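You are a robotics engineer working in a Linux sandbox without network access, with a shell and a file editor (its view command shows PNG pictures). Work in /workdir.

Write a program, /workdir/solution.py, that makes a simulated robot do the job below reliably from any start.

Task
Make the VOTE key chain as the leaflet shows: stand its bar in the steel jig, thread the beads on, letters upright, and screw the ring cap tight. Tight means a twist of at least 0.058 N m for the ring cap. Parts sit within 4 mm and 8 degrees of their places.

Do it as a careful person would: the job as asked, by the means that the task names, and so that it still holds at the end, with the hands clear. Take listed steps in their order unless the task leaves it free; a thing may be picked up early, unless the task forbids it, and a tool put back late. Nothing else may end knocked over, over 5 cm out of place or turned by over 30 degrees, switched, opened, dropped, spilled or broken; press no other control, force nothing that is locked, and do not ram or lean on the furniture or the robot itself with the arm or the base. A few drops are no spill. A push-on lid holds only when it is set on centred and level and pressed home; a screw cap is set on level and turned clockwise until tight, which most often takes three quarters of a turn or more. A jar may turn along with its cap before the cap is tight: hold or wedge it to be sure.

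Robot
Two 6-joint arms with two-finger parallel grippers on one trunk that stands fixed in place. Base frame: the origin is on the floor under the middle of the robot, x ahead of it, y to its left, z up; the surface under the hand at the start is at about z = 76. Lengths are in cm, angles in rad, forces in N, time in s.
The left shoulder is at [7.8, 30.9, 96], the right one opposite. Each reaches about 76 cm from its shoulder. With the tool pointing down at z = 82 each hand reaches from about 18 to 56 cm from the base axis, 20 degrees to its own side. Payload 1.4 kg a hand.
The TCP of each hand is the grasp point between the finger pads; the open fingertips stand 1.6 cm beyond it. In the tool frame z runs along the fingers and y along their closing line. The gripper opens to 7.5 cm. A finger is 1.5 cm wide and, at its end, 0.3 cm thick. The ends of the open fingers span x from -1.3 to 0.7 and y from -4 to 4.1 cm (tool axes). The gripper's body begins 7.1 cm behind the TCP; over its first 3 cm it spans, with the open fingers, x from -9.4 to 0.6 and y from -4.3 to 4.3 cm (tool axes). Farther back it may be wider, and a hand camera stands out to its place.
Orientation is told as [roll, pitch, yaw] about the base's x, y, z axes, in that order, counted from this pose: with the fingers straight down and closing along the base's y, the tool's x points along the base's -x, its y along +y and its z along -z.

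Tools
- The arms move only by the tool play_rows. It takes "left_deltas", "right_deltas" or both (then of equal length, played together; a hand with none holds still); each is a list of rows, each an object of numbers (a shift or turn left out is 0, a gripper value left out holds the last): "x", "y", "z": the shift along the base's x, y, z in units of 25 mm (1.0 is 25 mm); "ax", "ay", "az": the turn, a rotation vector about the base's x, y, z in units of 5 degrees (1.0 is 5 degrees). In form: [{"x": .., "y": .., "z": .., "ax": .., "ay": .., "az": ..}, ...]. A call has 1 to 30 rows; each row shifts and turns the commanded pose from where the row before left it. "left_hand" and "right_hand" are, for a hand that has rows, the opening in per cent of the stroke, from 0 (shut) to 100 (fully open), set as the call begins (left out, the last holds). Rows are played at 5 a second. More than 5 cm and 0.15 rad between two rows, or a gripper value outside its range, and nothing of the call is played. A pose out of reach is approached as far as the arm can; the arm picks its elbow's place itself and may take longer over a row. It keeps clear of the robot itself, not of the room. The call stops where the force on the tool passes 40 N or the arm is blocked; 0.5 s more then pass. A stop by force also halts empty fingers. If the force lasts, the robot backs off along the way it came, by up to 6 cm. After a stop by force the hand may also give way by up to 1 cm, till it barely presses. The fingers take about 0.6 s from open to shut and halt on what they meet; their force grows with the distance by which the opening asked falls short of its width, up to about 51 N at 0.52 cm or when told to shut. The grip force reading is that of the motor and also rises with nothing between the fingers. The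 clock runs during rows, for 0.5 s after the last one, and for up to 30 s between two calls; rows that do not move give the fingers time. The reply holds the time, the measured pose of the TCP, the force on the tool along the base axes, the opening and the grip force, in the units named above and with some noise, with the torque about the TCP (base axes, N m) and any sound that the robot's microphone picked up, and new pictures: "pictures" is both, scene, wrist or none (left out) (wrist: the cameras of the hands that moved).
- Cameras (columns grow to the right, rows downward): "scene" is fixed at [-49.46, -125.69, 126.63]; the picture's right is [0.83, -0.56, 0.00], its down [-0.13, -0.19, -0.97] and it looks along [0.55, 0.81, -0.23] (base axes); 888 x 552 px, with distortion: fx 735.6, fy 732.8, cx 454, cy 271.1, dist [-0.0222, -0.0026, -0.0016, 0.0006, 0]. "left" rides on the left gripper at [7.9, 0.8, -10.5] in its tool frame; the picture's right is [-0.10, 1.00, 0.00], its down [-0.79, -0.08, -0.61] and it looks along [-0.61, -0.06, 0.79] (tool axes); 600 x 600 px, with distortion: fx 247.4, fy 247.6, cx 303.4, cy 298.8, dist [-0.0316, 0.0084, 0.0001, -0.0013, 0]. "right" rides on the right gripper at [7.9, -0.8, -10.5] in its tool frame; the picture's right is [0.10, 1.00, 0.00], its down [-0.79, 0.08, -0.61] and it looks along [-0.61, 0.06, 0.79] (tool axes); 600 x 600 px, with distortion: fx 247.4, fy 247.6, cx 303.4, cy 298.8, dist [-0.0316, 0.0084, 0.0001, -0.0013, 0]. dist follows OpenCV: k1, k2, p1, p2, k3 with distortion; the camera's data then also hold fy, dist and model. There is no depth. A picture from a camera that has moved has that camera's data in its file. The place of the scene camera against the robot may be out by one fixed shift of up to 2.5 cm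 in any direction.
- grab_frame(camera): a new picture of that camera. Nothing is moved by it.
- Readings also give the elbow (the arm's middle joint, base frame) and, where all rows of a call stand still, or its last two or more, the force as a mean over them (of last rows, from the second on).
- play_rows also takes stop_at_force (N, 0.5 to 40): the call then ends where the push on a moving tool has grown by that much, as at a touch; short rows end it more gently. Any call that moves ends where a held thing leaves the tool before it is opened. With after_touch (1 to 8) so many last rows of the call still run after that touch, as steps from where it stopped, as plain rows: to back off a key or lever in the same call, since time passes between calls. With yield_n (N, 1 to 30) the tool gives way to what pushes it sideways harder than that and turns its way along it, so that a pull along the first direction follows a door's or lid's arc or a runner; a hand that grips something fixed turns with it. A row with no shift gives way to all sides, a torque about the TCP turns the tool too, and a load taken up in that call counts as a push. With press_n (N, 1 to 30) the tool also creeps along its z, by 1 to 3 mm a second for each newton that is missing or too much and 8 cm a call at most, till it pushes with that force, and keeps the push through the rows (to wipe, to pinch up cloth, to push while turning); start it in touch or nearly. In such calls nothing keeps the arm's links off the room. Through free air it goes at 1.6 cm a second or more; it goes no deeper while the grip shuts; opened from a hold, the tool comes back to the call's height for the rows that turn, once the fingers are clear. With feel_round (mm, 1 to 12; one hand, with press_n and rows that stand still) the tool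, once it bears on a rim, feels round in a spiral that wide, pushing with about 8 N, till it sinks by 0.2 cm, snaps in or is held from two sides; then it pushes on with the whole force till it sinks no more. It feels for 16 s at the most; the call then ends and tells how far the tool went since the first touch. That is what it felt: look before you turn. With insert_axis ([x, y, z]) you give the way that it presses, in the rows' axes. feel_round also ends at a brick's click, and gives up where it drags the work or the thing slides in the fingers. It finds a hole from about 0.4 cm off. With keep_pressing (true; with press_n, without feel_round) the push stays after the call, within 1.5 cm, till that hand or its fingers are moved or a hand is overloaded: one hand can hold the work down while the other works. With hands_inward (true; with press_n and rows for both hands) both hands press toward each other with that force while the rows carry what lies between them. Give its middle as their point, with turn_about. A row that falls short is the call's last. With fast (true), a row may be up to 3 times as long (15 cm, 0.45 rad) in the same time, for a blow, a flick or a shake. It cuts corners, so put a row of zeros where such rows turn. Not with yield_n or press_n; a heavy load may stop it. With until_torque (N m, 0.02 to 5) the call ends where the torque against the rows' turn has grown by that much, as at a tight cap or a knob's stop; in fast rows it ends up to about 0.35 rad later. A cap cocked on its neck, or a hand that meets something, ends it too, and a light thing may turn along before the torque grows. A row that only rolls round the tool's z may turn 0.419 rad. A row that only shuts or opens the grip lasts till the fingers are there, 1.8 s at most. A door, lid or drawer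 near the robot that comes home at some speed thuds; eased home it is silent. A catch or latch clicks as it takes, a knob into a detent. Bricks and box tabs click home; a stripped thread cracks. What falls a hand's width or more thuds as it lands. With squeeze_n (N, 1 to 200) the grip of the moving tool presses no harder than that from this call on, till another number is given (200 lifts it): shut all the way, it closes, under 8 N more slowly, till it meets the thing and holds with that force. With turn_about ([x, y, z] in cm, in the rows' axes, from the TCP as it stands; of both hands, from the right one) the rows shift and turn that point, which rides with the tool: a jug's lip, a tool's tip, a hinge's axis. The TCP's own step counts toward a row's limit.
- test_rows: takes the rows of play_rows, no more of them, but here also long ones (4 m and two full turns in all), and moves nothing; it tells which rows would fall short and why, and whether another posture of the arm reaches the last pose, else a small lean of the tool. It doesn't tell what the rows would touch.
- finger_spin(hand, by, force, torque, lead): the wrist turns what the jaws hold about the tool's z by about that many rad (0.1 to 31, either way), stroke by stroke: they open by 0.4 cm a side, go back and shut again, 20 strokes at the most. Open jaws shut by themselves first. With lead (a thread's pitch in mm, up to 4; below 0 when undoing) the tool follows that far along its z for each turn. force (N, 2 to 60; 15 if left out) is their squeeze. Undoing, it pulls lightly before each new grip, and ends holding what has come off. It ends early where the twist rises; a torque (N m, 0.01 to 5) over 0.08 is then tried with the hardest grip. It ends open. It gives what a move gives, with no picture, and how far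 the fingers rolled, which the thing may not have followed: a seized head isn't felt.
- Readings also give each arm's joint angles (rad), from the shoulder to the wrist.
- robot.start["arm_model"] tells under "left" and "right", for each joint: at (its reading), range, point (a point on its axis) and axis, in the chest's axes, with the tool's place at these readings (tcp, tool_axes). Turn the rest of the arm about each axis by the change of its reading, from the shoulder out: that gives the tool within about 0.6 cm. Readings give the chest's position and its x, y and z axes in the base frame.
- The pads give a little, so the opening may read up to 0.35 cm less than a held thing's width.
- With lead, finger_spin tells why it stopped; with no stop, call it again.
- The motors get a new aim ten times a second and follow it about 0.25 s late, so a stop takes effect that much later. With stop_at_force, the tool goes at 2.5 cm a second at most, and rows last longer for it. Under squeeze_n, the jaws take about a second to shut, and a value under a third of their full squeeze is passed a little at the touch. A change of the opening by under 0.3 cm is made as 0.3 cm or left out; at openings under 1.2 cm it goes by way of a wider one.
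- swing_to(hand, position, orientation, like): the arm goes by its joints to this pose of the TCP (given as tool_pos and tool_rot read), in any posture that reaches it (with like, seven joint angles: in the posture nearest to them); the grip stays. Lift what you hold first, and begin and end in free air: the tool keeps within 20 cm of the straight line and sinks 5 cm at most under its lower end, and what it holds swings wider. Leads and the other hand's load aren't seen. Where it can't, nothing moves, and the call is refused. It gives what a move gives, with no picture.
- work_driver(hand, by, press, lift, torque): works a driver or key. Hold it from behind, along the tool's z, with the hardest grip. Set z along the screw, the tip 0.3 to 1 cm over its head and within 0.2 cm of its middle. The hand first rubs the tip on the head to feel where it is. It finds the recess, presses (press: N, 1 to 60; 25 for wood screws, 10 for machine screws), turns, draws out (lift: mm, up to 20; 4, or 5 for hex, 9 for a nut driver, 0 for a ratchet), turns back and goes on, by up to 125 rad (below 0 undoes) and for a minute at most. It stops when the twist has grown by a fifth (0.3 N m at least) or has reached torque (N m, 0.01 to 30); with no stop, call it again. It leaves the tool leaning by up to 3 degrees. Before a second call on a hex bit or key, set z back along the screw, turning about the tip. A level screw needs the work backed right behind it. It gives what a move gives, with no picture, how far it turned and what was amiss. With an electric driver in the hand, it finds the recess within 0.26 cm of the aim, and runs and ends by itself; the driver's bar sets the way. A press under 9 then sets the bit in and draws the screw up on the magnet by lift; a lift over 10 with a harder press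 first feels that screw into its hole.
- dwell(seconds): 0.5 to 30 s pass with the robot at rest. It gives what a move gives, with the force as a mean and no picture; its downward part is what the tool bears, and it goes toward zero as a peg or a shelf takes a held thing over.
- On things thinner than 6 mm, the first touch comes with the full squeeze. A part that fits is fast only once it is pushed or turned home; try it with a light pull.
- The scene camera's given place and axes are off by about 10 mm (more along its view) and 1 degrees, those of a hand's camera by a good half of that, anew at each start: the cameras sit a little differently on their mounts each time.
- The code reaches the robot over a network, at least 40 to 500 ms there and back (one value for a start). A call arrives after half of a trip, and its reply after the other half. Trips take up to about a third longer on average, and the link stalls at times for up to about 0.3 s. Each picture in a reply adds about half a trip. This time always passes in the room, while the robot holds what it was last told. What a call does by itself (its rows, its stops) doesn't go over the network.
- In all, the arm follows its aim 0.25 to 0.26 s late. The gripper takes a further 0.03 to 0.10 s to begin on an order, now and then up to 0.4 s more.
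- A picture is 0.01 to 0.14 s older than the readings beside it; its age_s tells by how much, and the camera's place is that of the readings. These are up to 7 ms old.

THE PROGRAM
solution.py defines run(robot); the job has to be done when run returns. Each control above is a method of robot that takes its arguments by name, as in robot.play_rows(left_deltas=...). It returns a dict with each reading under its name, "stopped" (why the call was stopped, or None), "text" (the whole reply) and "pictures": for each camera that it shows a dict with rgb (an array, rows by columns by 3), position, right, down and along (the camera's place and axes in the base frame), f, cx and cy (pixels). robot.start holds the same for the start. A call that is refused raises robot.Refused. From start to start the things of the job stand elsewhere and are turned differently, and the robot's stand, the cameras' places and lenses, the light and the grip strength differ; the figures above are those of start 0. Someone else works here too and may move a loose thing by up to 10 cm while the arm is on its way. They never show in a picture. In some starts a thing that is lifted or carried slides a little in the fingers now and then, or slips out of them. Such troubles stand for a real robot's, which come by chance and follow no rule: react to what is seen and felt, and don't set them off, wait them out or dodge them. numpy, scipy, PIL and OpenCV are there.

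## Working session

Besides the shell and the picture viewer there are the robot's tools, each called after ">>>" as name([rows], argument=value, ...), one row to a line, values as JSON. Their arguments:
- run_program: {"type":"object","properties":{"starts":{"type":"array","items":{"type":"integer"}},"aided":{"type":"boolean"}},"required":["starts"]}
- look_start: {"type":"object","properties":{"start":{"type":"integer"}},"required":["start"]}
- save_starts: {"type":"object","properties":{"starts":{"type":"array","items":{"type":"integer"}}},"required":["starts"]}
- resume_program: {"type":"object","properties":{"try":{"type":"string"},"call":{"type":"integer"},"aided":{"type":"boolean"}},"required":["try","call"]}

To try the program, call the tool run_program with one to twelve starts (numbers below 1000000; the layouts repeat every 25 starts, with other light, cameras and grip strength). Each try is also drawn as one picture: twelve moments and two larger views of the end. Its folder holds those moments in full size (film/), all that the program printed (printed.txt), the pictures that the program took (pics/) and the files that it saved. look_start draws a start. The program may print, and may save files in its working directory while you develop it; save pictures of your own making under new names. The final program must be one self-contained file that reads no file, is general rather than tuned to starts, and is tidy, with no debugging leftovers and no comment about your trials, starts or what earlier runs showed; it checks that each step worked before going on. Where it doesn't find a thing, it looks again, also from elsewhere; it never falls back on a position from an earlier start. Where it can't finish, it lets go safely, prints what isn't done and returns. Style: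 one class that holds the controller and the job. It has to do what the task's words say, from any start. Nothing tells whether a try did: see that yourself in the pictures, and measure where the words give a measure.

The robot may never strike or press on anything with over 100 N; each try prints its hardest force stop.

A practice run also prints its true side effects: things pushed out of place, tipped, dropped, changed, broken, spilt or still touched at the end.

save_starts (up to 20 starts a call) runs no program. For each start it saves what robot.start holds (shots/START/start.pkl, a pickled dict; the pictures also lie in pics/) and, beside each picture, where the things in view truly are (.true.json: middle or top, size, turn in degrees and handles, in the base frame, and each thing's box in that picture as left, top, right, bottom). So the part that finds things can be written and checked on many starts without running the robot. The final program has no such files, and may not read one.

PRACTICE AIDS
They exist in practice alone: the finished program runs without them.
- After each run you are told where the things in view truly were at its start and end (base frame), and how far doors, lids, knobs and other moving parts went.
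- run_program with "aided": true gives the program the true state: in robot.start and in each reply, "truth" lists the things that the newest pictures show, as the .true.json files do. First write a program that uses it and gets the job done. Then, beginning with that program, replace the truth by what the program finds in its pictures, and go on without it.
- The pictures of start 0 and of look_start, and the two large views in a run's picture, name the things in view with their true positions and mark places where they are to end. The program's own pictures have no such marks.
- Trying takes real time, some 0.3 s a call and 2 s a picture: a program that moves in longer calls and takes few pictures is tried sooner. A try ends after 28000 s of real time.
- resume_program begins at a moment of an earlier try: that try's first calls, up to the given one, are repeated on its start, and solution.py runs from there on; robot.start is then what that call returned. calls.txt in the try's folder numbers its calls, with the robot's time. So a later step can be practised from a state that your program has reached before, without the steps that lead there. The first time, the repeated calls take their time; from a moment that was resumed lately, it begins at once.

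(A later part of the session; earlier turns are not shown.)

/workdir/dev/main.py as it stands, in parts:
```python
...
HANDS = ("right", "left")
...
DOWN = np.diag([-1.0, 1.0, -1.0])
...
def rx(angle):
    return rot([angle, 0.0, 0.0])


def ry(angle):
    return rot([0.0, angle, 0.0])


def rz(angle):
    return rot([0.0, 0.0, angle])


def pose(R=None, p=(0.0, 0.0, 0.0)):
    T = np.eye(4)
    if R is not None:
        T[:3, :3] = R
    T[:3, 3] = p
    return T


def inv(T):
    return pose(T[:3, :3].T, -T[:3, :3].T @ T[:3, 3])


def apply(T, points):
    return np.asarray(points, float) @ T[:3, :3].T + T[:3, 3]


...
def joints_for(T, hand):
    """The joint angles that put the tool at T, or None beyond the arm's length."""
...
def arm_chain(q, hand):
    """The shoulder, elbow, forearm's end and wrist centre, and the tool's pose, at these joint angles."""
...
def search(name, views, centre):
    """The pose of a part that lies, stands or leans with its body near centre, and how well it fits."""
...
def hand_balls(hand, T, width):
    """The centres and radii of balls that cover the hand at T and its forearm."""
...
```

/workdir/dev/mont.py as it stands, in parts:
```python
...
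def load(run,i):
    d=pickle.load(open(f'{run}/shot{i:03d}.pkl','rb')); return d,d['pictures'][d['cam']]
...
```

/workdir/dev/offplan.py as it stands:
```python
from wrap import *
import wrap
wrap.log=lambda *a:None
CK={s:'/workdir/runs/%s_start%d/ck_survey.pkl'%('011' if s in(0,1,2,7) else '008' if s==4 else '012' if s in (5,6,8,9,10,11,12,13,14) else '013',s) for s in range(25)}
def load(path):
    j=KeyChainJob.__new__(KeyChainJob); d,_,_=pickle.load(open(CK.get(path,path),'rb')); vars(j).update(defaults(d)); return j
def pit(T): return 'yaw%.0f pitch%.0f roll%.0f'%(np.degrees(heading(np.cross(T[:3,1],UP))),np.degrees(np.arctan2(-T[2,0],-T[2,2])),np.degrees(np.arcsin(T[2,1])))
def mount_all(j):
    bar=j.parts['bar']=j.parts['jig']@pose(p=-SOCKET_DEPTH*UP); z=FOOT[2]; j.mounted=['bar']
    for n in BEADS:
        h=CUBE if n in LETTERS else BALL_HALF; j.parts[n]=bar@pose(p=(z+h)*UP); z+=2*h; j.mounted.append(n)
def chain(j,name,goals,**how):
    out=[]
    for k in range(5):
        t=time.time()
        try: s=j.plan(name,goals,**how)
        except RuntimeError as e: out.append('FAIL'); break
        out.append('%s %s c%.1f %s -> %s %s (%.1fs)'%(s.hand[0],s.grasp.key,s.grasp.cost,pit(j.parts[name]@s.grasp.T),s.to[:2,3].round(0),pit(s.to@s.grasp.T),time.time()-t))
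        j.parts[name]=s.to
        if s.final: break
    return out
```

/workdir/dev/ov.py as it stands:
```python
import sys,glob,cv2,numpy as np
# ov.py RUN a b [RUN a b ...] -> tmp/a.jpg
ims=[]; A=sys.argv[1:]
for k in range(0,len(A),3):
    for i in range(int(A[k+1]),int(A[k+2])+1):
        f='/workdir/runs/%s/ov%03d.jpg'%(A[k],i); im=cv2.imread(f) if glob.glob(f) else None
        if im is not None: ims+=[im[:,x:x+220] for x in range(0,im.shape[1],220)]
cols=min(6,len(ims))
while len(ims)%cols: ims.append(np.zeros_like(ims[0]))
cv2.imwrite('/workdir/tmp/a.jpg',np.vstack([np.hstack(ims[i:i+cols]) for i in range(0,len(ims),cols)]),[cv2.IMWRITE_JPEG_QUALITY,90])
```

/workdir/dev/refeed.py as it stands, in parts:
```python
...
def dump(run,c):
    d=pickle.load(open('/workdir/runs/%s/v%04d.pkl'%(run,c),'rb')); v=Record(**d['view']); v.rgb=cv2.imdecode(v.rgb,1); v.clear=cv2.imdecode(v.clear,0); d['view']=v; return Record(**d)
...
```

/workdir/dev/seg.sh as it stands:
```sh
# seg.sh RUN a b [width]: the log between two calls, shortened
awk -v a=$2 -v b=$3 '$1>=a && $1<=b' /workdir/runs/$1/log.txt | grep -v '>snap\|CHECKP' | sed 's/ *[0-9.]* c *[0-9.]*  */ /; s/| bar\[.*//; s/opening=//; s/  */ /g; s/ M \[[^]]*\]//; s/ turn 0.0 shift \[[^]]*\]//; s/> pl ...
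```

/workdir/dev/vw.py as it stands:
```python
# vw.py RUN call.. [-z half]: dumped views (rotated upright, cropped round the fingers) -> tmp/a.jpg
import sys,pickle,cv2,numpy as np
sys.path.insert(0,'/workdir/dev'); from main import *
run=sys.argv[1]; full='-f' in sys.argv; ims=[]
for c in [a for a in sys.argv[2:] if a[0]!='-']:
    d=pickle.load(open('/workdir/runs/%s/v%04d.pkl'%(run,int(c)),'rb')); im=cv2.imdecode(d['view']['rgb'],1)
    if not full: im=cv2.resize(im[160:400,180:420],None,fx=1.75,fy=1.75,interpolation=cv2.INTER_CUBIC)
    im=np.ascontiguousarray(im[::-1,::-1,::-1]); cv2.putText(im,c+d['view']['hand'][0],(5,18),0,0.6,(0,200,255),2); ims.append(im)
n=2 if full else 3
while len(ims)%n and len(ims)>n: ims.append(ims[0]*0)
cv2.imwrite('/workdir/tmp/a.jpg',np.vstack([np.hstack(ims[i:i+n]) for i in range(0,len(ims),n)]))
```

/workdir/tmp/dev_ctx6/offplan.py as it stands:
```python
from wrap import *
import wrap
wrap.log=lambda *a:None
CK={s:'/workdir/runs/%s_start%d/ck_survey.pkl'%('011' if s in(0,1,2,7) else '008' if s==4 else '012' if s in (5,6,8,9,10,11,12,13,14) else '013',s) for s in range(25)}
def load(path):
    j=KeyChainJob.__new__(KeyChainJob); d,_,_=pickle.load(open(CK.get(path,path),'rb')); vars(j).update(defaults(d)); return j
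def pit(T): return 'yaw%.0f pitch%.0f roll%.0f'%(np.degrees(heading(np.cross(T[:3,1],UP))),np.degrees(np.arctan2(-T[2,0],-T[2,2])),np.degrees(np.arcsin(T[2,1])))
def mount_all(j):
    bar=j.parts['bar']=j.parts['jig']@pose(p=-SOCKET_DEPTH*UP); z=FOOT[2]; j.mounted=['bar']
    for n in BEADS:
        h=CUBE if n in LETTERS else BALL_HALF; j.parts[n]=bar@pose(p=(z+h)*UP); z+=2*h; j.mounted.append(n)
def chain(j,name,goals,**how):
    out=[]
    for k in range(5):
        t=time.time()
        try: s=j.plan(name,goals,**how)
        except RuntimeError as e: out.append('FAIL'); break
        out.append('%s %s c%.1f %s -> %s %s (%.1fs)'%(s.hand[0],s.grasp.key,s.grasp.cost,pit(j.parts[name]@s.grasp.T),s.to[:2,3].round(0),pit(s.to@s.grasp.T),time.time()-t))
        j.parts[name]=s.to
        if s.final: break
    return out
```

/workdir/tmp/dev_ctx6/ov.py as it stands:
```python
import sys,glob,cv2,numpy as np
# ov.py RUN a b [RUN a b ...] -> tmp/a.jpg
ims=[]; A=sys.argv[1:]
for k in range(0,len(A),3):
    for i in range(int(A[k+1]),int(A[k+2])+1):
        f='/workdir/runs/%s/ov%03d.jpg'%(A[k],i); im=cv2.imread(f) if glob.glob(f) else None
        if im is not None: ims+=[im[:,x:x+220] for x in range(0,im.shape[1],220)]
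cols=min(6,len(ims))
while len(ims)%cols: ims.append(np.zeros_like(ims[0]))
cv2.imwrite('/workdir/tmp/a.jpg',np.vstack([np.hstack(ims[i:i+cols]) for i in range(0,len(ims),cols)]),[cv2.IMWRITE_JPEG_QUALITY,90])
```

```bash
cd /workdir; cat > tmp/lf2.py <<'E'
import pickle,glob,sys
from replay import *
for run,calls in (('035_start31',(225,227,229,231)),('032_start7',(208,210,212,264,266)),('033_start23',(192,194,196,198)),('034_start33',(396,398,400,403,417))):
    ck=sorted(glob.glob('runs/%s/ck_survey*'%run),key=lambda f:int(f[:-4].split('_')[-1])); 
    for c in calls:
        try: d=pickle.load(open('runs/%s/v%04d.pkl'%(run,c),'rb'))
        except FileNotFoundError: continue
        k=[f for f in ck if int(f[:-4].split('_')[-1])<=c][-1]; L=pickle.load(open(k,'rb'))[0]['leaflet']
        out=[]
        for h in HANDS:
            ce,r=hand_balls(h,d['tools'][h],d['widths'][h]); loc=apply(inv(L),ce); gap=-loc[:,0]-r; gap[(abs(loc[:,1])>21+r)|(loc[:,2]>30.4+r)]=99; i=gap.argmin()
            out.append('%s gap %.2f ball %s r%.1f leafletpt %s'%(h[0],gap[i],apply(inv(d['tools'][h]),ce[i]),r[i],loc[i]) if gap[i]<4 else '')
        print(run,c,d['view']['hand'][0],*out,'pitch %.0f'%np.degrees(np.arctan2(-d['tools'][d['view']['hand']][2,0],-d['tools'][d['view']['hand']][2,2])),'q',d['view']['q'])
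E
./py tmp/lf2.py
```

```text
035_start31 225 r r gap 1.85 ball [ 0.6 -3.8 -7.1] r1.0 leafletpt [-2.85 -8.76 11.4 ]  pitch 38 q [ 0.11  0.63  1.67  0.76  0.65 -1.46]
035_start31 227 r r gap 1.02 ball [ 0.6 -3.8 -7.1] r1.0 leafletpt [-2.02 -8.64  9.14]  pitch 38 q [ 0.11  0.68  1.7   0.68  0.65 -1.46]
035_start31 229 r r gap 0.37 ball [ 0.6 -3.8 -7.1] r1.0 leafletpt [-1.37 -8.48  7.03]  pitch 38 q [ 0.12  0.72  1.73  0.61  0.65 -1.45]
035_start31 231 r r gap 0.60 ball [ 0.6 -3.8 -7.1] r1.0 leafletpt [-1.6  -8.43  6.85]  pitch 38 q [ 0.12  0.72  1.74  0.6   0.65 -1.45]
032_start7 210 r r gap 1.88 ball [  8.3  -0.8 -11. ] r2.4 leafletpt [ -4.28 -20.73   9.21]  pitch 59 q [ 0.21  0.58  1.67  0.9   1.04 -1.6 ]
032_start7 266 r r gap 1.87 ball [  8.3  -0.8 -11. ] r2.4 leafletpt [ -4.27 -21.09  10.15]  pitch 68 q [ 0.14  0.63  1.56  1.15  1.17 -1.8 ]
033_start23 192 l  l gap 1.74 ball [ 0.6 -3.8 -7.1] r1.0 leafletpt [-2.74 21.25  9.58] pitch 30 q [-0.18  0.98  1.1   0.93  0.48 -1.38]
033_start23 194 l  l gap 0.96 ball [ 0.6 -3.8 -7.1] r1.0 leafletpt [-1.96 21.25  7.71] pitch 30 q [-0.18  1.02  1.12  0.88  0.48 -1.38]
033_start23 198 l  l gap 1.64 ball [ 0.6 -3.8 -7.1] r1.0 leafletpt [-2.64 21.4  10.08] pitch 30 q [-0.18  0.98  1.08  0.95  0.48 -1.38]
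034_start33 398 r r gap 3.41 ball [-8.8 -3.8 -7.1] r1.0 leafletpt [ -4.41 -15.12   7.43]  pitch -15 q [0.28 0.92 1.31 1.15 0.06 0.27]
034_start33 403 r   pitch 48 q [ 0.48  0.22  2.36 -0.19 -0.47  0.48]
034_start33 417 r   pitch 38 q [ 0.54  0.57  1.84  0.8  -0.66  1.74]
```

```bash
cd /workdir; cat > tmp/lf3.py <<'E'
import pickle,glob,sys,os
from replay import *
for run in sorted(os.listdir('runs')):
    if run[:3] not in ('029','030','032','033','034','035'): continue
    ck=sorted(glob.glob('runs/%s/ck_survey*'%run),key=lambda f:int(f[:-4].split('_')[-1]))
    if not ck: continue
    Ls=[(int(f[:-4].split('_')[-1]),pickle.load(open(f,'rb'))[0]['leaflet']) for f in ck]; last=None; seg=None
    for f in sorted(glob.glob('runs/%s/v*.pkl'%run)):
        c=int(f[-8:-4]); d=pickle.load(open(f,'rb')); L=[l for k,l in Ls if k<=c][-1]
        t=[t['centre'] for t in d['truth'] if 'leaflet' in t['name']]; moved=bool(t and last and t[0]!=last); last=t[0] if t else last
        h=d['view']['hand']; ce,r=hand_balls(h,d['tools'][h],d['widths'][h]); loc=apply(inv(L),ce); gap=-loc[:,0]-r; gap[(abs(loc[:,1])>21+r)|(loc[:,2]>30.4+r)]=99; i=gap.argmin()
        n=d['tools'][h][:3,:3].T@L[:3,0]
        if gap[i]<1.6 or moved:
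            cur=(gap[i],'%s %d %s gap %.2f ball %s r%.1f at %s n%s w%.1f q%s'%(run,c,h[0],gap[i],apply(inv(d['tools'][h]),ce[i]),r[i],loc[i][1:],n,d['widths'][h],d['view']['q'][3:]))
            if moved: print('MOVED',cur[1],t[0])
            elif seg is None or cur[0]<seg[0]: seg=cur
        elif seg: print('     ',seg[1]); seg=None
E
./py tmp/lf3.py
```

```text
      029_start21 214 r gap 0.96 ball [-8.8 -3.8 -7.1] r1.0 at [16.98 13.34] n[-0.26 -0.82  0.51] w2.9 q[ 0.62  0.27 -0.34]
      029_start3 273 l gap 0.26 ball [-0.45 -1.32  1.6 ] r0.0 at [14.9   0.76] n[-0.44 -0.17  0.88] w2.0 q[-0.3   0.46 -0.17]
      029_start6 126 r gap 0.55 ball [-0.45  1.78  1.6 ] r0.0 at [8.92 0.87] n[-0.56  0.06  0.83] w3.0 q[ 0.07 -0.37  0.5 ]
MOVED 029_start6 274 r gap 1.20 ball [-8.8  3.8 -7.1] r1.0 at [-7.66 11.84] n[-0.    0.94  0.33] w3.0 q[ 0.95 -0.37  1.76] [56.7, -15.0, 90.5]
      029_start6 276 r gap 1.30 ball [-8.8  3.8 -7.1] r1.0 at [-7.67 11.65] n[-0.    0.94  0.33] w3.0 q[ 0.94 -0.37  1.76]
      029_start6 307 l gap 0.30 ball [-8.8  3.8 -7.1] r1.0 at [17.96 12.03] n[-0.65  0.59  0.48] w2.5 q[ 0.42 -0.21 -0.02]
      030_start0 291 r gap 0.20 ball [-0.45 -1.29  1.6 ] r0.0 at [3.76 1.02] n[-0.17 -0.75  0.64] w2.0 q[ 0.43 -0.18 -0.72]
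      030_start13 293 l gap 0.56 ball [-0.45 -1.78  1.6 ] r0.0 at [7.63 0.7 ] n[-0.43 -0.54  0.72] w3.0 q[ 0.13  0.42 -0.61]
      030_start13 399 l gap 0.75 ball [-9.4  -4.47 -6.2 ] r0.0 at [-11.99  12.32] n[-0.7  -0.27  0.67] w3.9 q[ 0.58  0.32 -0.64]
      030_start16 347 r gap 0.53 ball [-9.4  -4.47 -6.2 ] r0.0 at [ 3.36 12.39] n[-0.69 -0.35  0.64] w4.0 q[ 0.48 -0.02  0.32]
      030_start16 500 l gap 0.48 ball [-9.4  -4.51 -6.2 ] r0.0 at [ 3.31 12.23] n[-0.7  -0.23  0.68] w4.0 q[ 0.7   0.4  -0.81]
      032_start14 120 r gap 0.92 ball [-0.45 -1.78  1.6 ] r0.0 at [9.   0.78] n[-0.18 -0.77  0.62] w3.0 q[ 0.13  0.16 -0.14]
      032_start4 357 r gap 1.35 ball [-8.8  3.8 -7.1] r1.0 at [-1.54  8.66] n[-0.24  0.9   0.35] w2.4 q[0.91 0.12 1.9 ]
MOVED 032_start7 210 r gap 1.88 ball [  8.3  -0.8 -11. ] r2.4 at [-20.73   9.21] n[ 0.37 -0.93 -0.04] w2.7 q[ 0.9   1.04 -1.6 ] [54.7, -3.0, 90.5]
MOVED 032_start7 266 r gap 1.87 ball [  8.3  -0.8 -11. ] r2.4 at [-21.09  10.15] n[ 0.37 -0.93 -0.08] w2.3 q[ 1.15  1.17 -1.8 ] [54.9, -3.0, 90.5]
      033_start17 100 l gap 1.27 ball [-8.8   2.53 -7.1 ] r1.0 at [21.21 12.29] n[-0.64  0.24  0.73] w3.0 q[ 0.29 -0.   -0.03]
      033_start22 198 l gap 0.32 ball [-0.45  1.76  1.6 ] r0.0 at [19.79  1.02] n[-0.43  0.26  0.87] w2.9 q[-0.06  0.12 -0.06]
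      033_start22 279 r gap 1.22 ball [-0.45 -1.78  1.6 ] r0.0 at [3.53 0.57] n[-0.6  -0.08  0.8 ] w3.0 q[ 0.24 -0.25  0.41]
MOVED 033_start23 194 l gap 0.96 ball [ 0.6 -3.8 -7.1] r1.0 at [21.25  7.71] n[-0.16 -0.87  0.46] w2.9 q[ 0.88  0.48 -1.38] [65.4, -2.0, 90.5]
MOVED 033_start23 198 l gap 1.64 ball [ 0.6 -3.8 -7.1] r1.0 at [21.4  10.08] n[-0.16 -0.88  0.45] w1.7 q[ 0.95  0.48 -1.38] [65.5, -2.0, 90.5]
      034_start25 263 l gap 0.19 ball [0.55 1.25 1.6 ] r0.0 at [3.59 0.7 ] n[0.29 0.85 0.44] w1.9 q[ 0.93 -0.02  1.02]
      034_start26 131 l gap 1.31 ball [-9.4   3.97 -6.2 ] r0.0 at [ 7.52 13.15] n[-0.55  0.49  0.68] w3.0 q[0.34 0.02 0.01]
      034_start27 314 r gap 1.39 ball [-9.4   3.98 -6.2 ] r0.0 at [ 5.1  12.35] n[-0.67  0.03  0.74] w3.0 q[ 0.56 -0.24  0.5 ]
MOVED 034_start33 398 r gap 3.41 ball [-8.8 -3.8 -7.1] r1.0 at [-15.12   7.43] n[-1.   -0.03  0.05] w1.6 q[1.15 0.06 0.27] [60.3, -7.0, 90.5]
MOVED 034_start33 403 r gap 10.09 ball [-0.45  1.67  1.6 ] r0.0 at [-9.67  4.41] n[-0.4   0.14  0.9 ] w2.7 q[-0.19 -0.47  0.48] [60.6, -7.0, 90.5]
MOVED 034_start33 417 r gap 11.53 ball [-8.8  3.8 -7.1] r1.0 at [-11.89  12.2 ] n[-0.14  0.86  0.49] w1.7 q[ 0.8  -0.66  1.74] [60.7, -7.0, 90.5]
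MOVED 035_start31 227 r gap 1.02 ball [ 0.6 -3.8 -7.1] r1.0 at [-8.64  9.14] n[ 0.19 -0.95  0.25] w3.0 q[ 0.68  0.65 -1.46] [56.4, -15.1, 90.5]
MOVED 035_start31 229 r gap 0.37 ball [ 0.6 -3.8 -7.1] r1.0 at [-8.48  7.03] n[ 0.19 -0.95  0.25] w3.0 q[ 0.61  0.65 -1.45] [56.9, -15.1, 90.5]
      035_start31 233 r gap 0.55 ball [ 0.6 -3.8 -7.1] r1.0 at [-8.51  6.84] n[ 0.19 -0.95  0.25] w3.0 q[ 0.61  0.65 -1.45]
      035_start31 261 r gap 0.63 ball [-0.45  1.67  1.6 ] r0.0 at [8.58 0.87] n[-0.56  0.08  0.82] w2.7 q[ 0.09 -0.38  0.52]
      035_start41 459 l gap 0.95 ball [-9.4 -4.5 -6.2] r0.0 at [ 1.82 12.05] n[-0.75 -0.1   0.65] w4.0 q[ 0.72  0.29 -0.7 ]
      035_start46 441 r gap 0.93 ball [-8.8 -3.8 -7.1] r1.0 at [16.   13.32] n[-0.24 -0.84  0.49] w2.3 q[ 0.59  0.29 -0.39]
      035_start46 891 r gap 0.60 ball [ 0.55 -1.26  1.6 ] r0.0 at [-19.26   0.28] n[ 0.46 -0.82  0.34] w1.9 q[ 0.87  0.46 -1.97]
```

```bash
cd /workdir; ./py dev/vw.py 035_start31 225 229 -f; cp tmp/a.jpg tmp/b.jpg; ./py dev/vw.py 033_start23 194 198 -f; python3 -c "
import cv2,numpy as np
cv2.imwrite('tmp/a.jpg',np.vstack([cv2.imread('tmp/b.jpg'),cv2.imread('tmp/a.jpg')]))"
```

```text
(no output)
```

View /workdir/tmp/a.jpg

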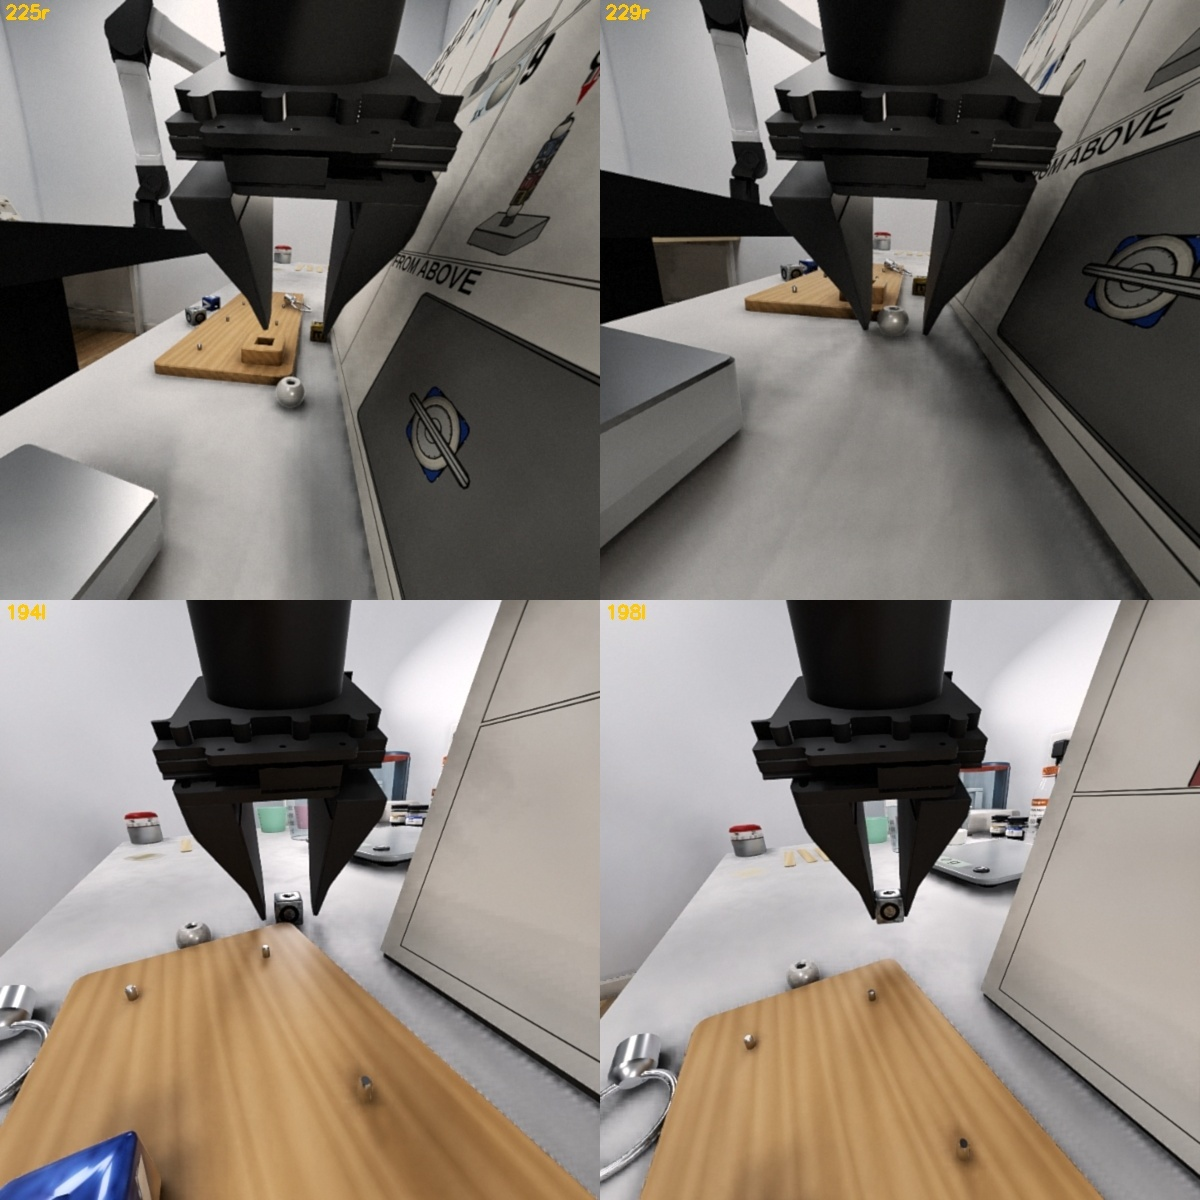

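```bash
cd /workdir; cat > tmp/lf4.py <<'E'
import pickle,glob,sys,os
from replay import *
rows=[]
for run in sorted(os.listdir('runs')):
    if run[:3] not in ('029','030','032','033','034','035'): continue
    ck=sorted(glob.glob('runs/%s/ck_survey*'%run),key=lambda f:int(f[:-4].split('_')[-1]))
    if not ck: continue
    Ls=[(int(f[:-4].split('_')[-1]),pickle.load(open(f,'rb'))[0]['leaflet']) for f in ck]; last=None
    for f in sorted(glob.glob('runs/%s/v*.pkl'%run)):
        c=int(f[-8:-4]); d=pickle.load(open(f,'rb')); L=[l for k,l in Ls if k<=c][-1]
        t=[t['centre'] for t in d['truth'] if 'leaflet' in t['name']]; moved=(t[0][0]-last[0]) if t and last and t[0]!=last else 0; last=t[0] if t else last
        h=d['view']['hand']; T=d['tools'][h]; q=joints_for(T,h)
        if q is None: continue
        ch=arm_chain(q,h)[0]; R4=rz(q[0])@ry(q[1]+q[2]+q[3]-np.pi)@DOWN; R5=rz(q[0])@ry(q[1]+q[2]+q[3]-np.pi)@rx(q[4])@DOWN
        loc=apply(inv(L),ch)
        rows.append(dict(run=run,c=c,h=h,moved=moved,L=L,T=T,W4=pose(R4,ch[3]),W5=pose(R5,ch[3]),w=d['widths'][h],q=q))
        if moved or (-loc[3,0]<8.5 and abs(loc[3,1])<22): print('MOVED %.1f'%moved if moved else '         ',run,c,h[0],'wrist',loc[3],'fore',loc[2],'n4',R4.T@L[:3,0],'n5',R5.T@L[:3,0])
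pickle.dump(rows,open('tmp/lf4.pkl','wb'))
E
./py tmp/lf4.py | awk '/MOVED/ || NR%3==0' | head -70
```

```text
MOVED 0.7 029_start6 274 r wrist [-8.99 -0.62 17.21] fore [-10.7   -0.4   24.41] n4 [-0.92 -0.33  0.23] n5 [-0.92 -0.22  0.33]
MOVED 0.3 032_start7 210 r wrist [ -9.56 -19.29  22.03] fore [-11.48 -19.21  29.17] n4 [-0.94 -0.2   0.26] n5 [-0.94 -0.33 -0.04]
MOVED 0.2 032_start7 266 r wrist [ -9.21 -21.66  23.17] fore [-10.11 -21.45  30.51] n4 [-0.98 -0.14  0.12] n5 [-0.98 -0.17 -0.08]
MOVED 0.3 033_start23 194 l wrist [-8.81 22.39 16.78] fore [-11.86  22.56  23.52] n4 [-0.89  0.2   0.41] n5 [-0.89 -0.03  0.46]
MOVED 0.1 033_start23 198 l wrist [-9.48 22.5  19.16] fore [-12.52  22.67  25.9 ] n4 [-0.89  0.2   0.41] n5 [-0.89 -0.03  0.45]
MOVED 0.2 034_start33 398 r wrist [ -9.39 -11.3   16.66] fore [ -9.91 -10.75  24.02] n4 [-0.96 -0.28  0.07] n5 [-0.96 -0.29  0.05]
MOVED 0.3 034_start33 403 r wrist [-25.19  -9.72  15.49] fore [-30.96 -12.08  19.47] n4 [-0.42 -0.46  0.78] n5 [-0.42 -0.06  0.9 ]
MOVED 0.1 034_start33 417 r wrist [-21.05  -5.07  14.53] fore [-22.68  -4.64  21.73] n4 [-0.83 -0.51  0.22] n5 [-0.83 -0.27  0.49]
MOVED 0.4 035_start31 227 r wrist [ -8.96 -10.46  18.03] fore [-11.96 -10.55  24.79] n4 [-0.91 -0.12  0.41] n5 [-0.91 -0.34  0.25]
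MOVED 0.5 035_start31 229 r wrist [ -8.33 -10.31  15.89] fore [-11.37 -10.42  22.64] n4 [-0.9  -0.12  0.41] n5 [-0.9  -0.35  0.25]
```

```bash
cd /workdir; grep -a 'square_up\|turn_cube\|TRUTH' runs/035_start46/log.txt | sed 's/ *[0-9.]* c *[0-9.]*  */ /; s/err\[[^]]*\]//g; s/\[[^]]*\]//g' | cut -c1-260; bash dev/seg.sh 035_start46 755 790 170 | grep -av '= see_load\| see_load'
```

```text
  98 TRUTH jig y-90.0 t0  dyaw-0 tilt0 | bar y-90.0 t0  dyaw-0 tilt0
 127 TRUTH jig y-90.0 t0  dyaw-0 tilt0 | bar y-90.0 t0  dyaw-0 tilt0 | first round y-148.0 t0  dyaw14 tilt0
 155 TRUTH jig y-90.0 t0  dyaw-0 tilt0 | bar y-90.0 t0  dyaw-0 tilt0 | first round y-148.0 t0  dyaw14 tilt0 | E y-88.0 t0  dyaw1 tilt0
 155 square_up E
 162 TRUTH jig y-90.0 t0  dyaw-0 tilt0 | bar y-90.0 t0  dyaw-0 tilt0 | first round y-148.0 t0  dyaw14 tilt0 | E y-88.0 t0  dyaw-0 tilt0
 285 square_up E
 285 TRUTH jig y-90.0 t0  dyaw-3 tilt0 | bar y-90.0 t0  dyaw-3 tilt0 | first round y-148.0 t0  dyaw12 tilt0 | E y-88.0 t0  dyaw-3 tilt0
 402 square_up E
 402 TRUTH jig y-90.0 t0  dyaw-2 tilt0 | bar y-90.0 t0  dyaw-2 tilt0 | first round y-148.0 t0  dyaw12 tilt0 | E y-88.0 t0  dyaw-3 tilt0
 423 TRUTH jig y-90.0 t0  dyaw-2 tilt0 | bar y-90.0 t0  dyaw-2 tilt0 | first round y-148.0 t0  dyaw12 tilt0 | E y-88.0 t0  dyaw-3 tilt0 | T y2.0 t0  dyaw-2 tilt0
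 423 square_up T
 432 TRUTH jig y-90.0 t0  dyaw-2 tilt0 | bar y-90.0 t0  dyaw-2 tilt0 | first round y-148.0 t0  dyaw12 tilt0 | E y-88.0 t0  dyaw-3 tilt0 | T y2.0 t0  dyaw-1 tilt0
 468 TRUTH jig y-90.0 t0  dyaw-2 tilt0 | bar y-90.0 t0  dyaw-2 tilt0 | first round y-148.0 t0  dyaw12 tilt0 | E y-88.0 t0  dyaw-3 tilt0 | T y2.0 t0  dyaw-1 tilt0 | O y2.0 t0  dyaw-14 tilt180
 468 square_up O
 475 TRUTH jig y-90.0 t0  dyaw-2 tilt0 | bar y-90.0 t0  dyaw-2 tilt0 | first round y-148.0 t0  dyaw12 tilt0 | E y-88.0 t0  dyaw-3 tilt0 | T y2.0 t0  dyaw-1 tilt0 | O y2.0 t0  dyaw-2 tilt180
 562 square_up O
 562 TRUTH jig y-90.0 t0  dyaw-1 tilt0 | bar y-90.0 t0  dyaw-1 tilt0 | first round y-148.0 t0  dyaw13 tilt0 | E y-88.0 t0  dyaw-1 tilt0 | T y2.0 t0  dyaw0 tilt0 | O y2.0 t0  dyaw-0 tilt180
 607 TRUTH jig y-90.0 t0  dyaw-1 tilt0 | bar y-90.0 t0  dyaw-1 tilt0 | first round y-148.0 t0  dyaw13 tilt0 | E y-88.0 t0  dyaw-1 tilt0 | T y2.0 t0  dyaw0 tilt0 | O y2.0 t0  dyaw-0 tilt180 | V y-179.0 t0  dyaw-0 tilt0
 607 square_up V
 615 TRUTH jig y-90.0 t0  dyaw-1 tilt0 | bar y-90.0 t0  dyaw-1 tilt0 | first round y-148.0 t0  dyaw13 tilt0 | E y-88.0 t0  dyaw-1 tilt0 | T y2.0 t0  dyaw0 tilt0 | O y2.0 t0  dyaw-0 tilt180 | V y-179.0 t0  dyaw-1 tilt0
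 638 TRUTH jig y-90.0 t0  dyaw-1 tilt0 | bar y-90.0 t0  dyaw-1 tilt0 | first round y-148.0 t0  dyaw13 tilt0 | E y-88.0 t0  dyaw-1 tilt0 | T y2.0 t0  dyaw0 tilt0 | O y2.0 t0  dyaw-0 tilt180 | V y-179.0 t0  dyaw-1 tilt0 | last round y121.0 t0  dyaw2 tilt0
 930 TRUTH jig y-90.0 t0  dyaw-1 tilt0 | bar y-90.0 t0  dyaw-1 tilt0 | first round y-148.0 t0  dyaw14 tilt0 | E y-87.0 t0  dyaw-2 tilt0 | T y7.0 t0  dyaw-4 tilt0 | O y4.0 t0  dyaw-2 tilt180 | V y-177.0 t0  dyaw-3 tilt0 | last round y123.0 t0  dyaw0 tilt0 | cap
1135 TRUTH jig y-90.0 t0  dyaw-1 tilt0 | bar y-91.0 t0  dyaw0 tilt0 | first round y-148.0 t0  dyaw14 tilt0 | E y-87.0 t0  dyaw-2 tilt0 | T y7.0 t0  dyaw-4 tilt0 | O y4.0 t0  dyaw-2 tilt180 | V y-177.0 t0  dyaw-3 tilt0 | last round y122.0 t0  dyaw1 tilt0 | cap 
 755 l 6 p [45.28 12.23 80.48] tr [0 1 1] F [ 3.9 -0.3 -1.8] w 1.19 32.5 
 756 fit ov225 cap_model l s=0.43 rda [-0.77 -0.66 -0.06]
 756 truth cap[46. 13.5 79.2] y149.0 t96 err[ 0.3 11.9 0.6] dyaw-3 tilt99 
 756 = fetch (left,[[ 51.51 -27.03 89.25] z[-0. 0. 1.]])
 756 feed left [[ 51.51 -27.03 89.6 ] z[-0. 0. 1.]] [[ 51.51 -27.03 89.25] z[-0. 0. 1.]] {} 0.67 0.25 0.09
 756 park right
 757 r 15 p [ 31.54 -41.23 96.92] tr [ 1 -1 1] F [ 3. -2.1 1.8] w 0.0 0.1 
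 758 l 25 p [ 52.28 -24.72 91.67] tr [ 1 0 -2] F [ 0.3 -0.3 2.1] w 1.19 31.8 
 758 post_observer left [ 51.51 -27.03 90.6 ] ([[ 50.73 -26.11 89.98] z[ 0.68 -0.72 0.13]],[[ 50.73 -26.11 91.98] z[ 0.68 -0.72 0.13]],[[ 50.73 -26.11 89.63] z[ 0.68 -0.7
 759 r 11 p [ 49.92 -28.6 101.28] tr [-1 1 -1] F [-4.4 1.8 -1.4] w 0.0 0.0 
 760 l 5 p [ 52.46 -24.57 90.26] tr [ 0 -1 -1] F [-1.6 2.6 2.1] w 1.19 32.0 
 760 sight_load left {} True
 761 fit ov226 cap_model l s=0.49 rda [ 0.42 -0.16 -0.01]
 761 truth cap[ 52.4 -25.3 92.6] y61.0 t2 err[-4.3 13.3 -1.1] dyaw-1 tilt1 
 762 fit ov227 stack_model([(functool r s=0.42 rda [ 0.73 2.24 -0.25]
 762 fit ov228 stack_model([(functool l s=0.38 rda [ 3.38 -0.15 -0.07]
 762 fit ov229 past_finger(<function r s=0.42 rda [ 0.92 -1.85 0.64]
 762 truth cap[ 52.4 -25.3 92.6] y61.0 t2 err[-7.3 11.7 -2.1] dyaw-1 tilt1 
 763 l 5 p [ 52.8 -24.52 90.37] tr [ 0 -1 -1] F [-4.4 4. 2.6] w 1.19 32.2 
 763 sight_load left {} True
 764 fit ov230 cap_model l s=0.46 rda [0.15 0.5 0.04]
 764 truth cap[ 52.7 -25.2 92.7] y62.0 t3 err[-7.1 11.7 -1.5] dyaw-2 tilt0 
 765 fit ov231 stack_model([(functool r s=0.43 rda [ 0.73 2.3 -0.26]
 765 fit ov232 stack_model([(functool l s=0.37 rda [-0.12 0.37 -0.07]
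 765 fit ov233 past_finger(<function r s=0.37 rda [-0.31 -0.96 -0.32]
 765 truth cap[ 52.7 -25.2 92.7] y62.0 t3 err[-6.1 10.8 -0.8] dyaw-2 tilt0 
 766 l 4 p [ 52.7 -24.46 90.34] tr [-1 -1 -2] F [-2.7 2.6 2.6] w 1.19 32.2 
 766 sight_load left {} True
 767 fit ov234 cap_model l s=0.43 rda [-0.1 -0.32 -0.03]
 767 truth cap[ 52.7 -25.1 92.7] y62.0 t3 err[-7.1 10.2 -1.4] dyaw-2 tilt0 
 768 fit ov235 stack_model([(functool r s=0.42 rda [ 0.55 2.24 -0.25]
 768 fit ov236 stack_model([(functool l s=0.38 rda [-0.62 0.01 0.02]
 768 fit ov237 past_finger(<function r s=0.39 rda [ 0.2 -0.21 0.14]
 768 truth cap[ 52.7 -25.1 92.7] y62.0 t3 err[-6.9 10.9 -1.7] dyaw-2 tilt0 
 769 l 4 p [ 52.57 -24.52 90.3 ] tr [ 0 -1 -2] F [-1. 1.2 2.4] w 1.19 32.0 
 769 sight_load left {} True
 770 fit ov238 cap_model l s=0.46 rda [ 0.15 -0.16 -0.01]
 770 truth cap[ 52.7 -25.1 92.6] y62.0 t3 err[-8.1 10.4 -1.1] dyaw-2 tilt0 
 771 fit ov239 stack_model([(functool r s=0.42 rda [ 0.55 2.24 -0.25]
 771 fit ov240 stack_model([(functool l s=0.36 rda [-1.38 0.25 -0.01]
 771 fit ov241 past_finger(<function r s=0.39 rda [ 0.63 -0.29 0.47]
 771 truth cap[ 52.7 -25.1 92.6] y62.0 t3 err[-7.2 11.6 -1.5] dyaw-2 tilt0 
 772 l 5 p [ 52.57 -24.68 90.27] tr [-1 0 -2] F [-3.2 3.8 2.9] w 1.19 32.5 
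 773 l 8 p [ 52.5 -24.61 89.32] tr [ 0 -1 -6] F [-3.8 5.8 2.6] w 1.19 32.0 
 773 leave left True
 773 let_go left [[ 51.51 -27.03 89.08] z[0. 0. 1.]]
 774 l 1 {'left_hand': 29.07} p [ 52.53 -24.61 89.36] tr [ 0 -1 -6] F [-3. 4.4 2.2] w 2.17 0.1 ['heard: thud']
 774 withdraw left
 775 l 9 p [ 49.95 -21.38 88.79] tr [ 0 -2 3] F [ 3.1 -2.6 -3.2] w 2.17 0.0 
 777 check_seated cap ({hand=left},{hand=right})
 778 r 3 p [ 51.55 -24.39 97.97] tr [ 0 -1 -2] F [ 0. -0.4 1. ] w 0.0 0.0 
 779 park left
 780 l 28 p [28.88 42.72 96.99] tr [ 0 -2 -3] F [ 0.8 1.7 -0.3] w 2.17 0.1 
 781 r 18 p [ 53.35 -24.43 97.76] tr [0 0 0] F [-0.9 -0.2 2.6] w 0.0 0.1 
 783 r 15 p [ 53.73 -25.81 96.68] tr [1 0 0] F [-4.8 -3.6 -1.2] w 0.0 0.0 
 784 = check_seated False
 784 !! RuntimeError('the cap is not to be seen in its place') @ set_cap>leave
 784 recover
 784 survey
 784 scan
```

```bash
cd /workdir; bash dev/seg.sh 035_start46 720 756 190 | grep -av '= see_load\| see_load\|identify' | tail -62; python3 dev/ov.py 035_start46 213 230
```

```text
 725 confirm cap left
 726 fit ov214 cap_model l s=0.51 rda [ 0.32 0.3 -0.04]
 726 truth cap[51.8 2.8 77.3] y-96.0 t98 err[-1.5 11.8 0. ] dyaw-1 tilt97 
 727 l 6 p [53.44 2.95 78.49] tr [ 1 1 -2] F [-0.3 -0.9 2.1] w 1.97 0.1 
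 727 confirm cap left 0.25
 728 fit ov215 cap_model l s=0.54 rda [ 0.52 -0.31 0.02]
 728 truth cap[51.8 2.8 77.3] y-96.0 t98 err[-1.5 11.8 0. ] dyaw-1 tilt97 
 728 = close_in True
 729 l 1 {'squeeze_n': 5.0, 'left_hand': 0.0} p [53.48 2.97 78.4 ] tr [ 1 0 -1] F [ 1.3 -1.3 0.8] w 1.22 7.0 
 730 l 1 {'squeeze_n': 35.0, 'left_hand': 0.0} p [53.51 2.98 78.4 ] tr [ 1 0 -1] F [ 1.1 -1.8 1.2] w 1.16 31.0 
 731 l 6 p [53.5 3.18 80.9 ] tr [ 1 -1 4] F [ 0.4 0.5 -2.7] w 1.16 31.6 
 732 fit ov216 cap_model l s=0.49 rda [-0.77 0.16 -0. ]
 732 truth cap[51.7 3. 79.7] y-96.0 t97 err[-0.7 10.8 1.4] dyaw-1 tilt96 
 732 put_down left [[45. 10.27 76.7 ] z[ 0.5 0.87 -0.02]]
 733 l 16 p [45. 12.84 80.63] tr [ 1 0 -1] F [ 3.7 -1.6 -1. ] w 1.16 31.1 
 734 l 3 p [45.03 12.69 79.3 ] tr [ 0 0 -2] F [ 3.9 -0.9 -0.6] w 1.16 31.7 
 735 fit ov217 cap_model l s=0.39 rda [ 0.47 0.66 -0.06]
 735 truth cap[45.8 13.7 78.4] y153.0 t91 err[-0.8 12.1 0.7] dyaw-2 tilt91 
 736 l 6 p [44.99 12.76 77.66] tr [ 1 0 -3] F [-1.7 0.3 1.5] w 1.16 31.7 
 736 let_go left [[45. 10.27 76.7 ] z[ 0.5 0.87 -0.02]]
 737 l 1 {'left_hand': 25.07} p [45.02 12.69 77.61] tr [ 1 0 -3] F [-0.7 0.8 0.8] w 1.86 0.1 
 737 withdraw left
 738 l 9 p [44.92 13.84 81.29] tr [ 1 1 -1] F [-0.8 -1.1 -3.1] w 1.86 0.1 
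 738 find_again cap
 739 l 3 p [42.65 8.85 84.92] tr [-1 0 -3] F [-3.8 1.4 -1.4] w 1.86 0.0 
 741 l 14 p [47.06 10.79 84.99] tr [2 0 2] F [ 3.9 -2.4 -0.5] w 1.86 0.1 
 743 l 12 p [47.54 13.9 85.74] tr [ 0 1 -1] F [-2.9 3.2 0.1] w 1.86 0.1 
 744 fit ov218 cap_model l s=0.52 rda [-0.08 -0.33 0.04]
 744 fit ov219 cap_model l s=0.35 rda [-0.09 0.07 -0.01]
 744 fit ov220 cap_model l s=0.39 rda [-0.42 0.33 0.02]
 744 recognise (cap) ({hand=left},{hand=left},{hand=left}) [45.55 11.01 76.79]
 744 = recognise {kind=cap place=[45.55 11.01 76.79] score=0.43}
 744 plan cap list24 91.60 set
 744 = plan {key=(left,(barrel,37,5)) grasp={key=(barrel,37,5) 2.48 cost=0.00} to=[[ 51.51 -27.03 89.25] z[-0. 0. 1.]] final=True}
 744 pick cap left {key=(barrel,37,5) 2.48 cost=0.00}
 744 take_hold cap left {key=(barrel,37,5) 2.48 cost=0.00} 4.50 35.00
 745 l 7 {'left_hand': 33.07} p [45.47 12.76 82.48] tr [-1 -2 -2] F [0. 0. 1.9] w 2.44 0.0 
 745 close_in cap left [[45.45 10.97 78.03] z[ 0.01 -0.06 -1. ]]
 745 confirm cap left 0.70
 746 fit ov221 cap_model l s=0.27 rda [-0.3 0.14 0.01]
 746 truth cap[46.1 13.8 76.5] y149.0 t97 err[-1.1 12.6 0.4] dyaw-3 tilt100 
 747 l 4 p [45.44 12.78 80.04] tr [ 0 -2 -2] F [-0.9 -0.4 1.6] w 2.44 0.0 
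 747 confirm cap left
 748 fit ov222 cap_model l s=0.32 rda [0.22 0.1 0.01]
 748 truth cap[46.1 13.8 76.5] y149.0 t97 err[-1.1 12.6 0.4] dyaw-3 tilt100 
 749 l 6 p [45.49 12.62 77.88] tr [-1 -1 -2] F [ 0.7 -0.4 0.2] w 2.44 0.1 
 749 confirm cap left 0.25
 750 fit ov223 cap_model l s=0.38 rda [-0.11 -1.14 -0.12]
 750 truth cap[46.1 13.8 76.5] y149.0 t97 err[-1.1 12.6 0.4] dyaw-3 tilt100 
 751 l 4 p [45.37 12.59 77.83] tr [-1 -2 -2] F [-0.6 0.4 1.4] w 2.44 0.0 
 751 confirm cap left 0.25
 752 fit ov224 cap_model l s=0.41 rda [0.62 0.27 0.04]
 752 truth cap[46.1 13.8 76.5] y149.0 t97 err[-1.1 12.6 0.4] dyaw-3 tilt100 
 752 = close_in True
 753 l 1 {'squeeze_n': 5.0, 'left_hand': 0.0} p [45.41 12.43 77.75] tr [-2 0 -1] F [1. 0.5 1.7] w 1.25 5.1 
 754 l 1 {'squeeze_n': 35.0, 'left_hand': 0.0} p [45.4 12.43 77.76] tr [-2 0 -1] F [ 4.2 -0.4 2.5] w 1.19 31.7 
 755 l 6 p [45.28 12.23 80.48] tr [0 1 1] F [ 3.9 -0.3 -1.8] w 1.19 32.5 
 756 fit ov225 cap_model l s=0.43 rda [-0.77 -0.66 -0.06]
 756 truth cap[46. 13.5 79.2] y149.0 t96 err[ 0.3 11.9 0.6] dyaw-3 tilt99 
 756 = fetch (left,[[ 51.51 -27.03 89.25] z[-0. 0. 1.]])
 756 feed left [[ 51.51 -27.03 89.6 ] z[-0. 0. 1.]] [[ 51.51 -27.03 89.25] z[-0. 0. 1.]] {} 0.67 0.25 0.09
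 756 park right
```

View /workdir/tmp/a.jpg

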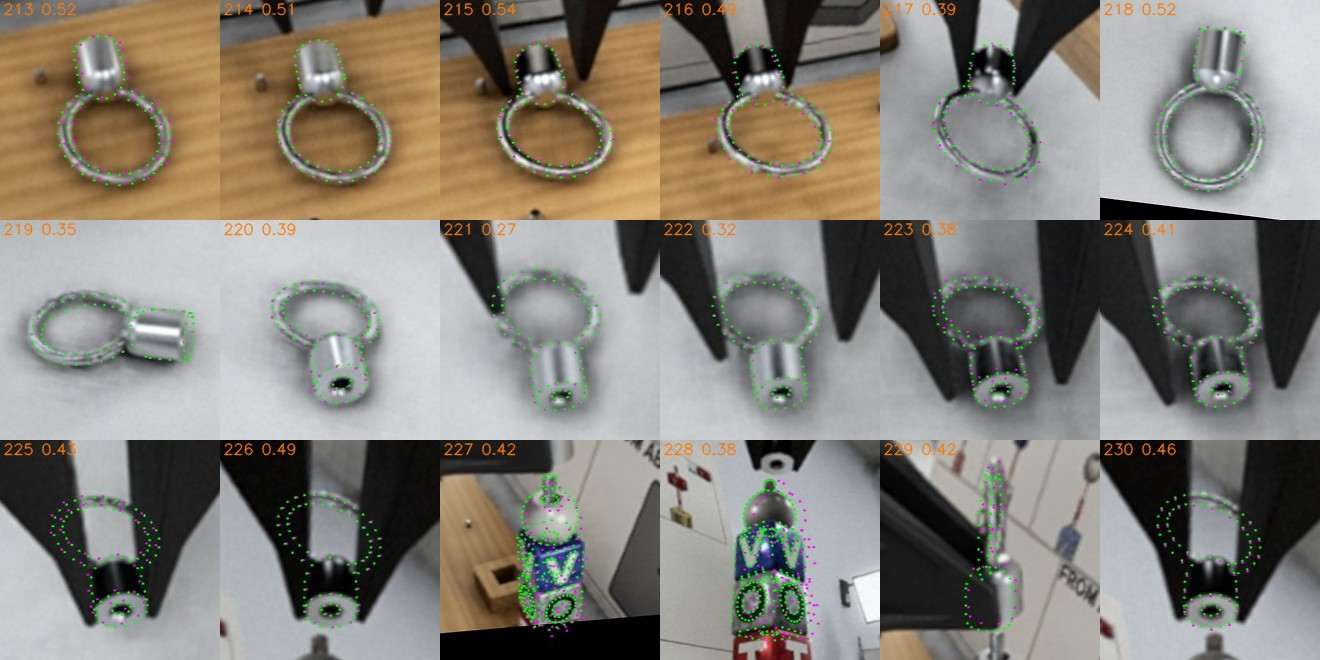

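```bash
cd /workdir; cat > tmp/cp.py <<'E'
import re,sys,os
for run in sorted(os.listdir('runs')):
    if run[:3] not in ('029','030','032','033','034','035'): continue
    L=open('runs/%s/log.txt'%run,errors='ignore').read().split('\n'); name=None; infeed=False; prev=None; out=[]
    for i,l in enumerate(L):
        m=re.search(r'  fetch (.*?) list',l)
        if m: name=m.group(1)
        if re.search(r'  feed ',l): infeed=name=='cap'; out=[]; prev=None
        elif infeed:
            m=re.search(r'> play ([rl]) (\d+) .*p \[([^\]]*)\] tr \[([^\]]*)\] F \[([^\]]*)\]',l)
            if m:
                z=float(m.group(3).split()[2])
                if prev and prev[0]==m.group(1) and prev[1]-z>0.6 and int(m.group(2))>=7: out.append('%s down %.2f tr %s F %s'%(m.group(1),prev[1]-z,m.group(4).split(),m.group(5).split()[-1]))
                prev=(m.group(1),z)
            if re.search(r'  leave |!!',l):
                ok=not any('!!' in x for x in L[i:i+22]); print(run,out,'' if ok else 'FAIL'); infeed=False
E
python3 tmp/cp.py
```

```text
029_start21 [] FAIL
029_start3 ["l down 1.17 tr ['0', '0', '-3'] F 2.7"] 
029_start6 ["l down 0.81 tr ['1', '1', '-6'] F 3.", "l down 1.20 tr ['1', '-1', '0'] F 1.4"] 
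030_start0 ["r down 9.07 tr ['-1', '-1', '-1'] F 1.3"] FAIL
030_start10 ["r down 1.21 tr ['1', '0', '-2'] F 2.5"] 
030_start12 ["l down 1.37 tr ['0', '0', '-2'] F 2.8"] 
030_start13 ["l down 1.27 tr ['0', '-1', '-2'] F 1.8"] 
030_start16 ["l down 1.19 tr ['0', '-1', '-3'] F 1.9"] 
030_start18 ["r down 0.76 tr ['-1', '0', '-8'] F 3.9", "r down 1.35 tr ['-1', '1', '-3'] F 2.8"] 
032_start11 ["l down 1.54 tr ['0', '0', '-2'] F 1.7"] 
032_start14 ["r down 1.17 tr ['-2', '0', '-5'] F 4.7"] 
032_start4 ["r down 1.29 tr ['-1', '1', '-5'] F 2.1"] 
032_start5 ["l down 1.49 tr ['-1', '1', '-4'] F 2.7"] 
032_start7 ["r down 1.74 tr ['0', '0', '-3'] F 1.8"] 
032_start9 ["r down 1.36 tr ['0', '-1', '-3'] F 2.6"] 
033_start13 ["l down 1.28 tr ['1', '-1', '-1'] F 2.7"] 
033_start15 ["r down 0.87 tr ['-3', '0', '-9'] F 4.3", "r down 0.72 tr ['-3', '0', '-8'] F 3.9", "r down 0.73 tr ['-4', '0', '-8'] F 3.8", "r down 1.18 tr ['-1', '1', '-5'] F 4.3"] 
033_start17 ["r down 1.26 tr ['1', '0', '-3'] F 3.4"] 
033_start22 ["r down 1.16 tr ['-1', '0', '-3'] F 1.7"] 
033_start23 ["l down 1.14 tr ['0', '-2', '-4'] F 2.6"] 
033_start24 ["r down 1.14 tr ['0', '0', '-3'] F 2.5"] 
034_start25 ["l down 1.32 tr ['0', '0', '-1'] F 0.8"] 
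034_start26 ["l down 1.43 tr ['0', '0', '-3'] F 2."] 
034_start27 ["l down 1.29 tr ['0', '-1', '-2'] F 1.6"] 
034_start33 ["l down 1.06 tr ['0', '-1', '-2'] F 3.6"] 
034_start44 ["l down 1.33 tr ['0', '1', '-2'] F 3.1"] 
034_start45 ["l down 1.21 tr ['0', '-1', '-2'] F 2.3"] 
035_start41 ["l down 1.27 tr ['0', '0', '-2'] F 0.8"] 
035_start46 ["l down 0.95 tr ['0', '-1', '-6'] F 2.6"] FAIL
035_start46 ["r down 1.34 tr ['1', '-1', '-3'] F 1.4"] 
```

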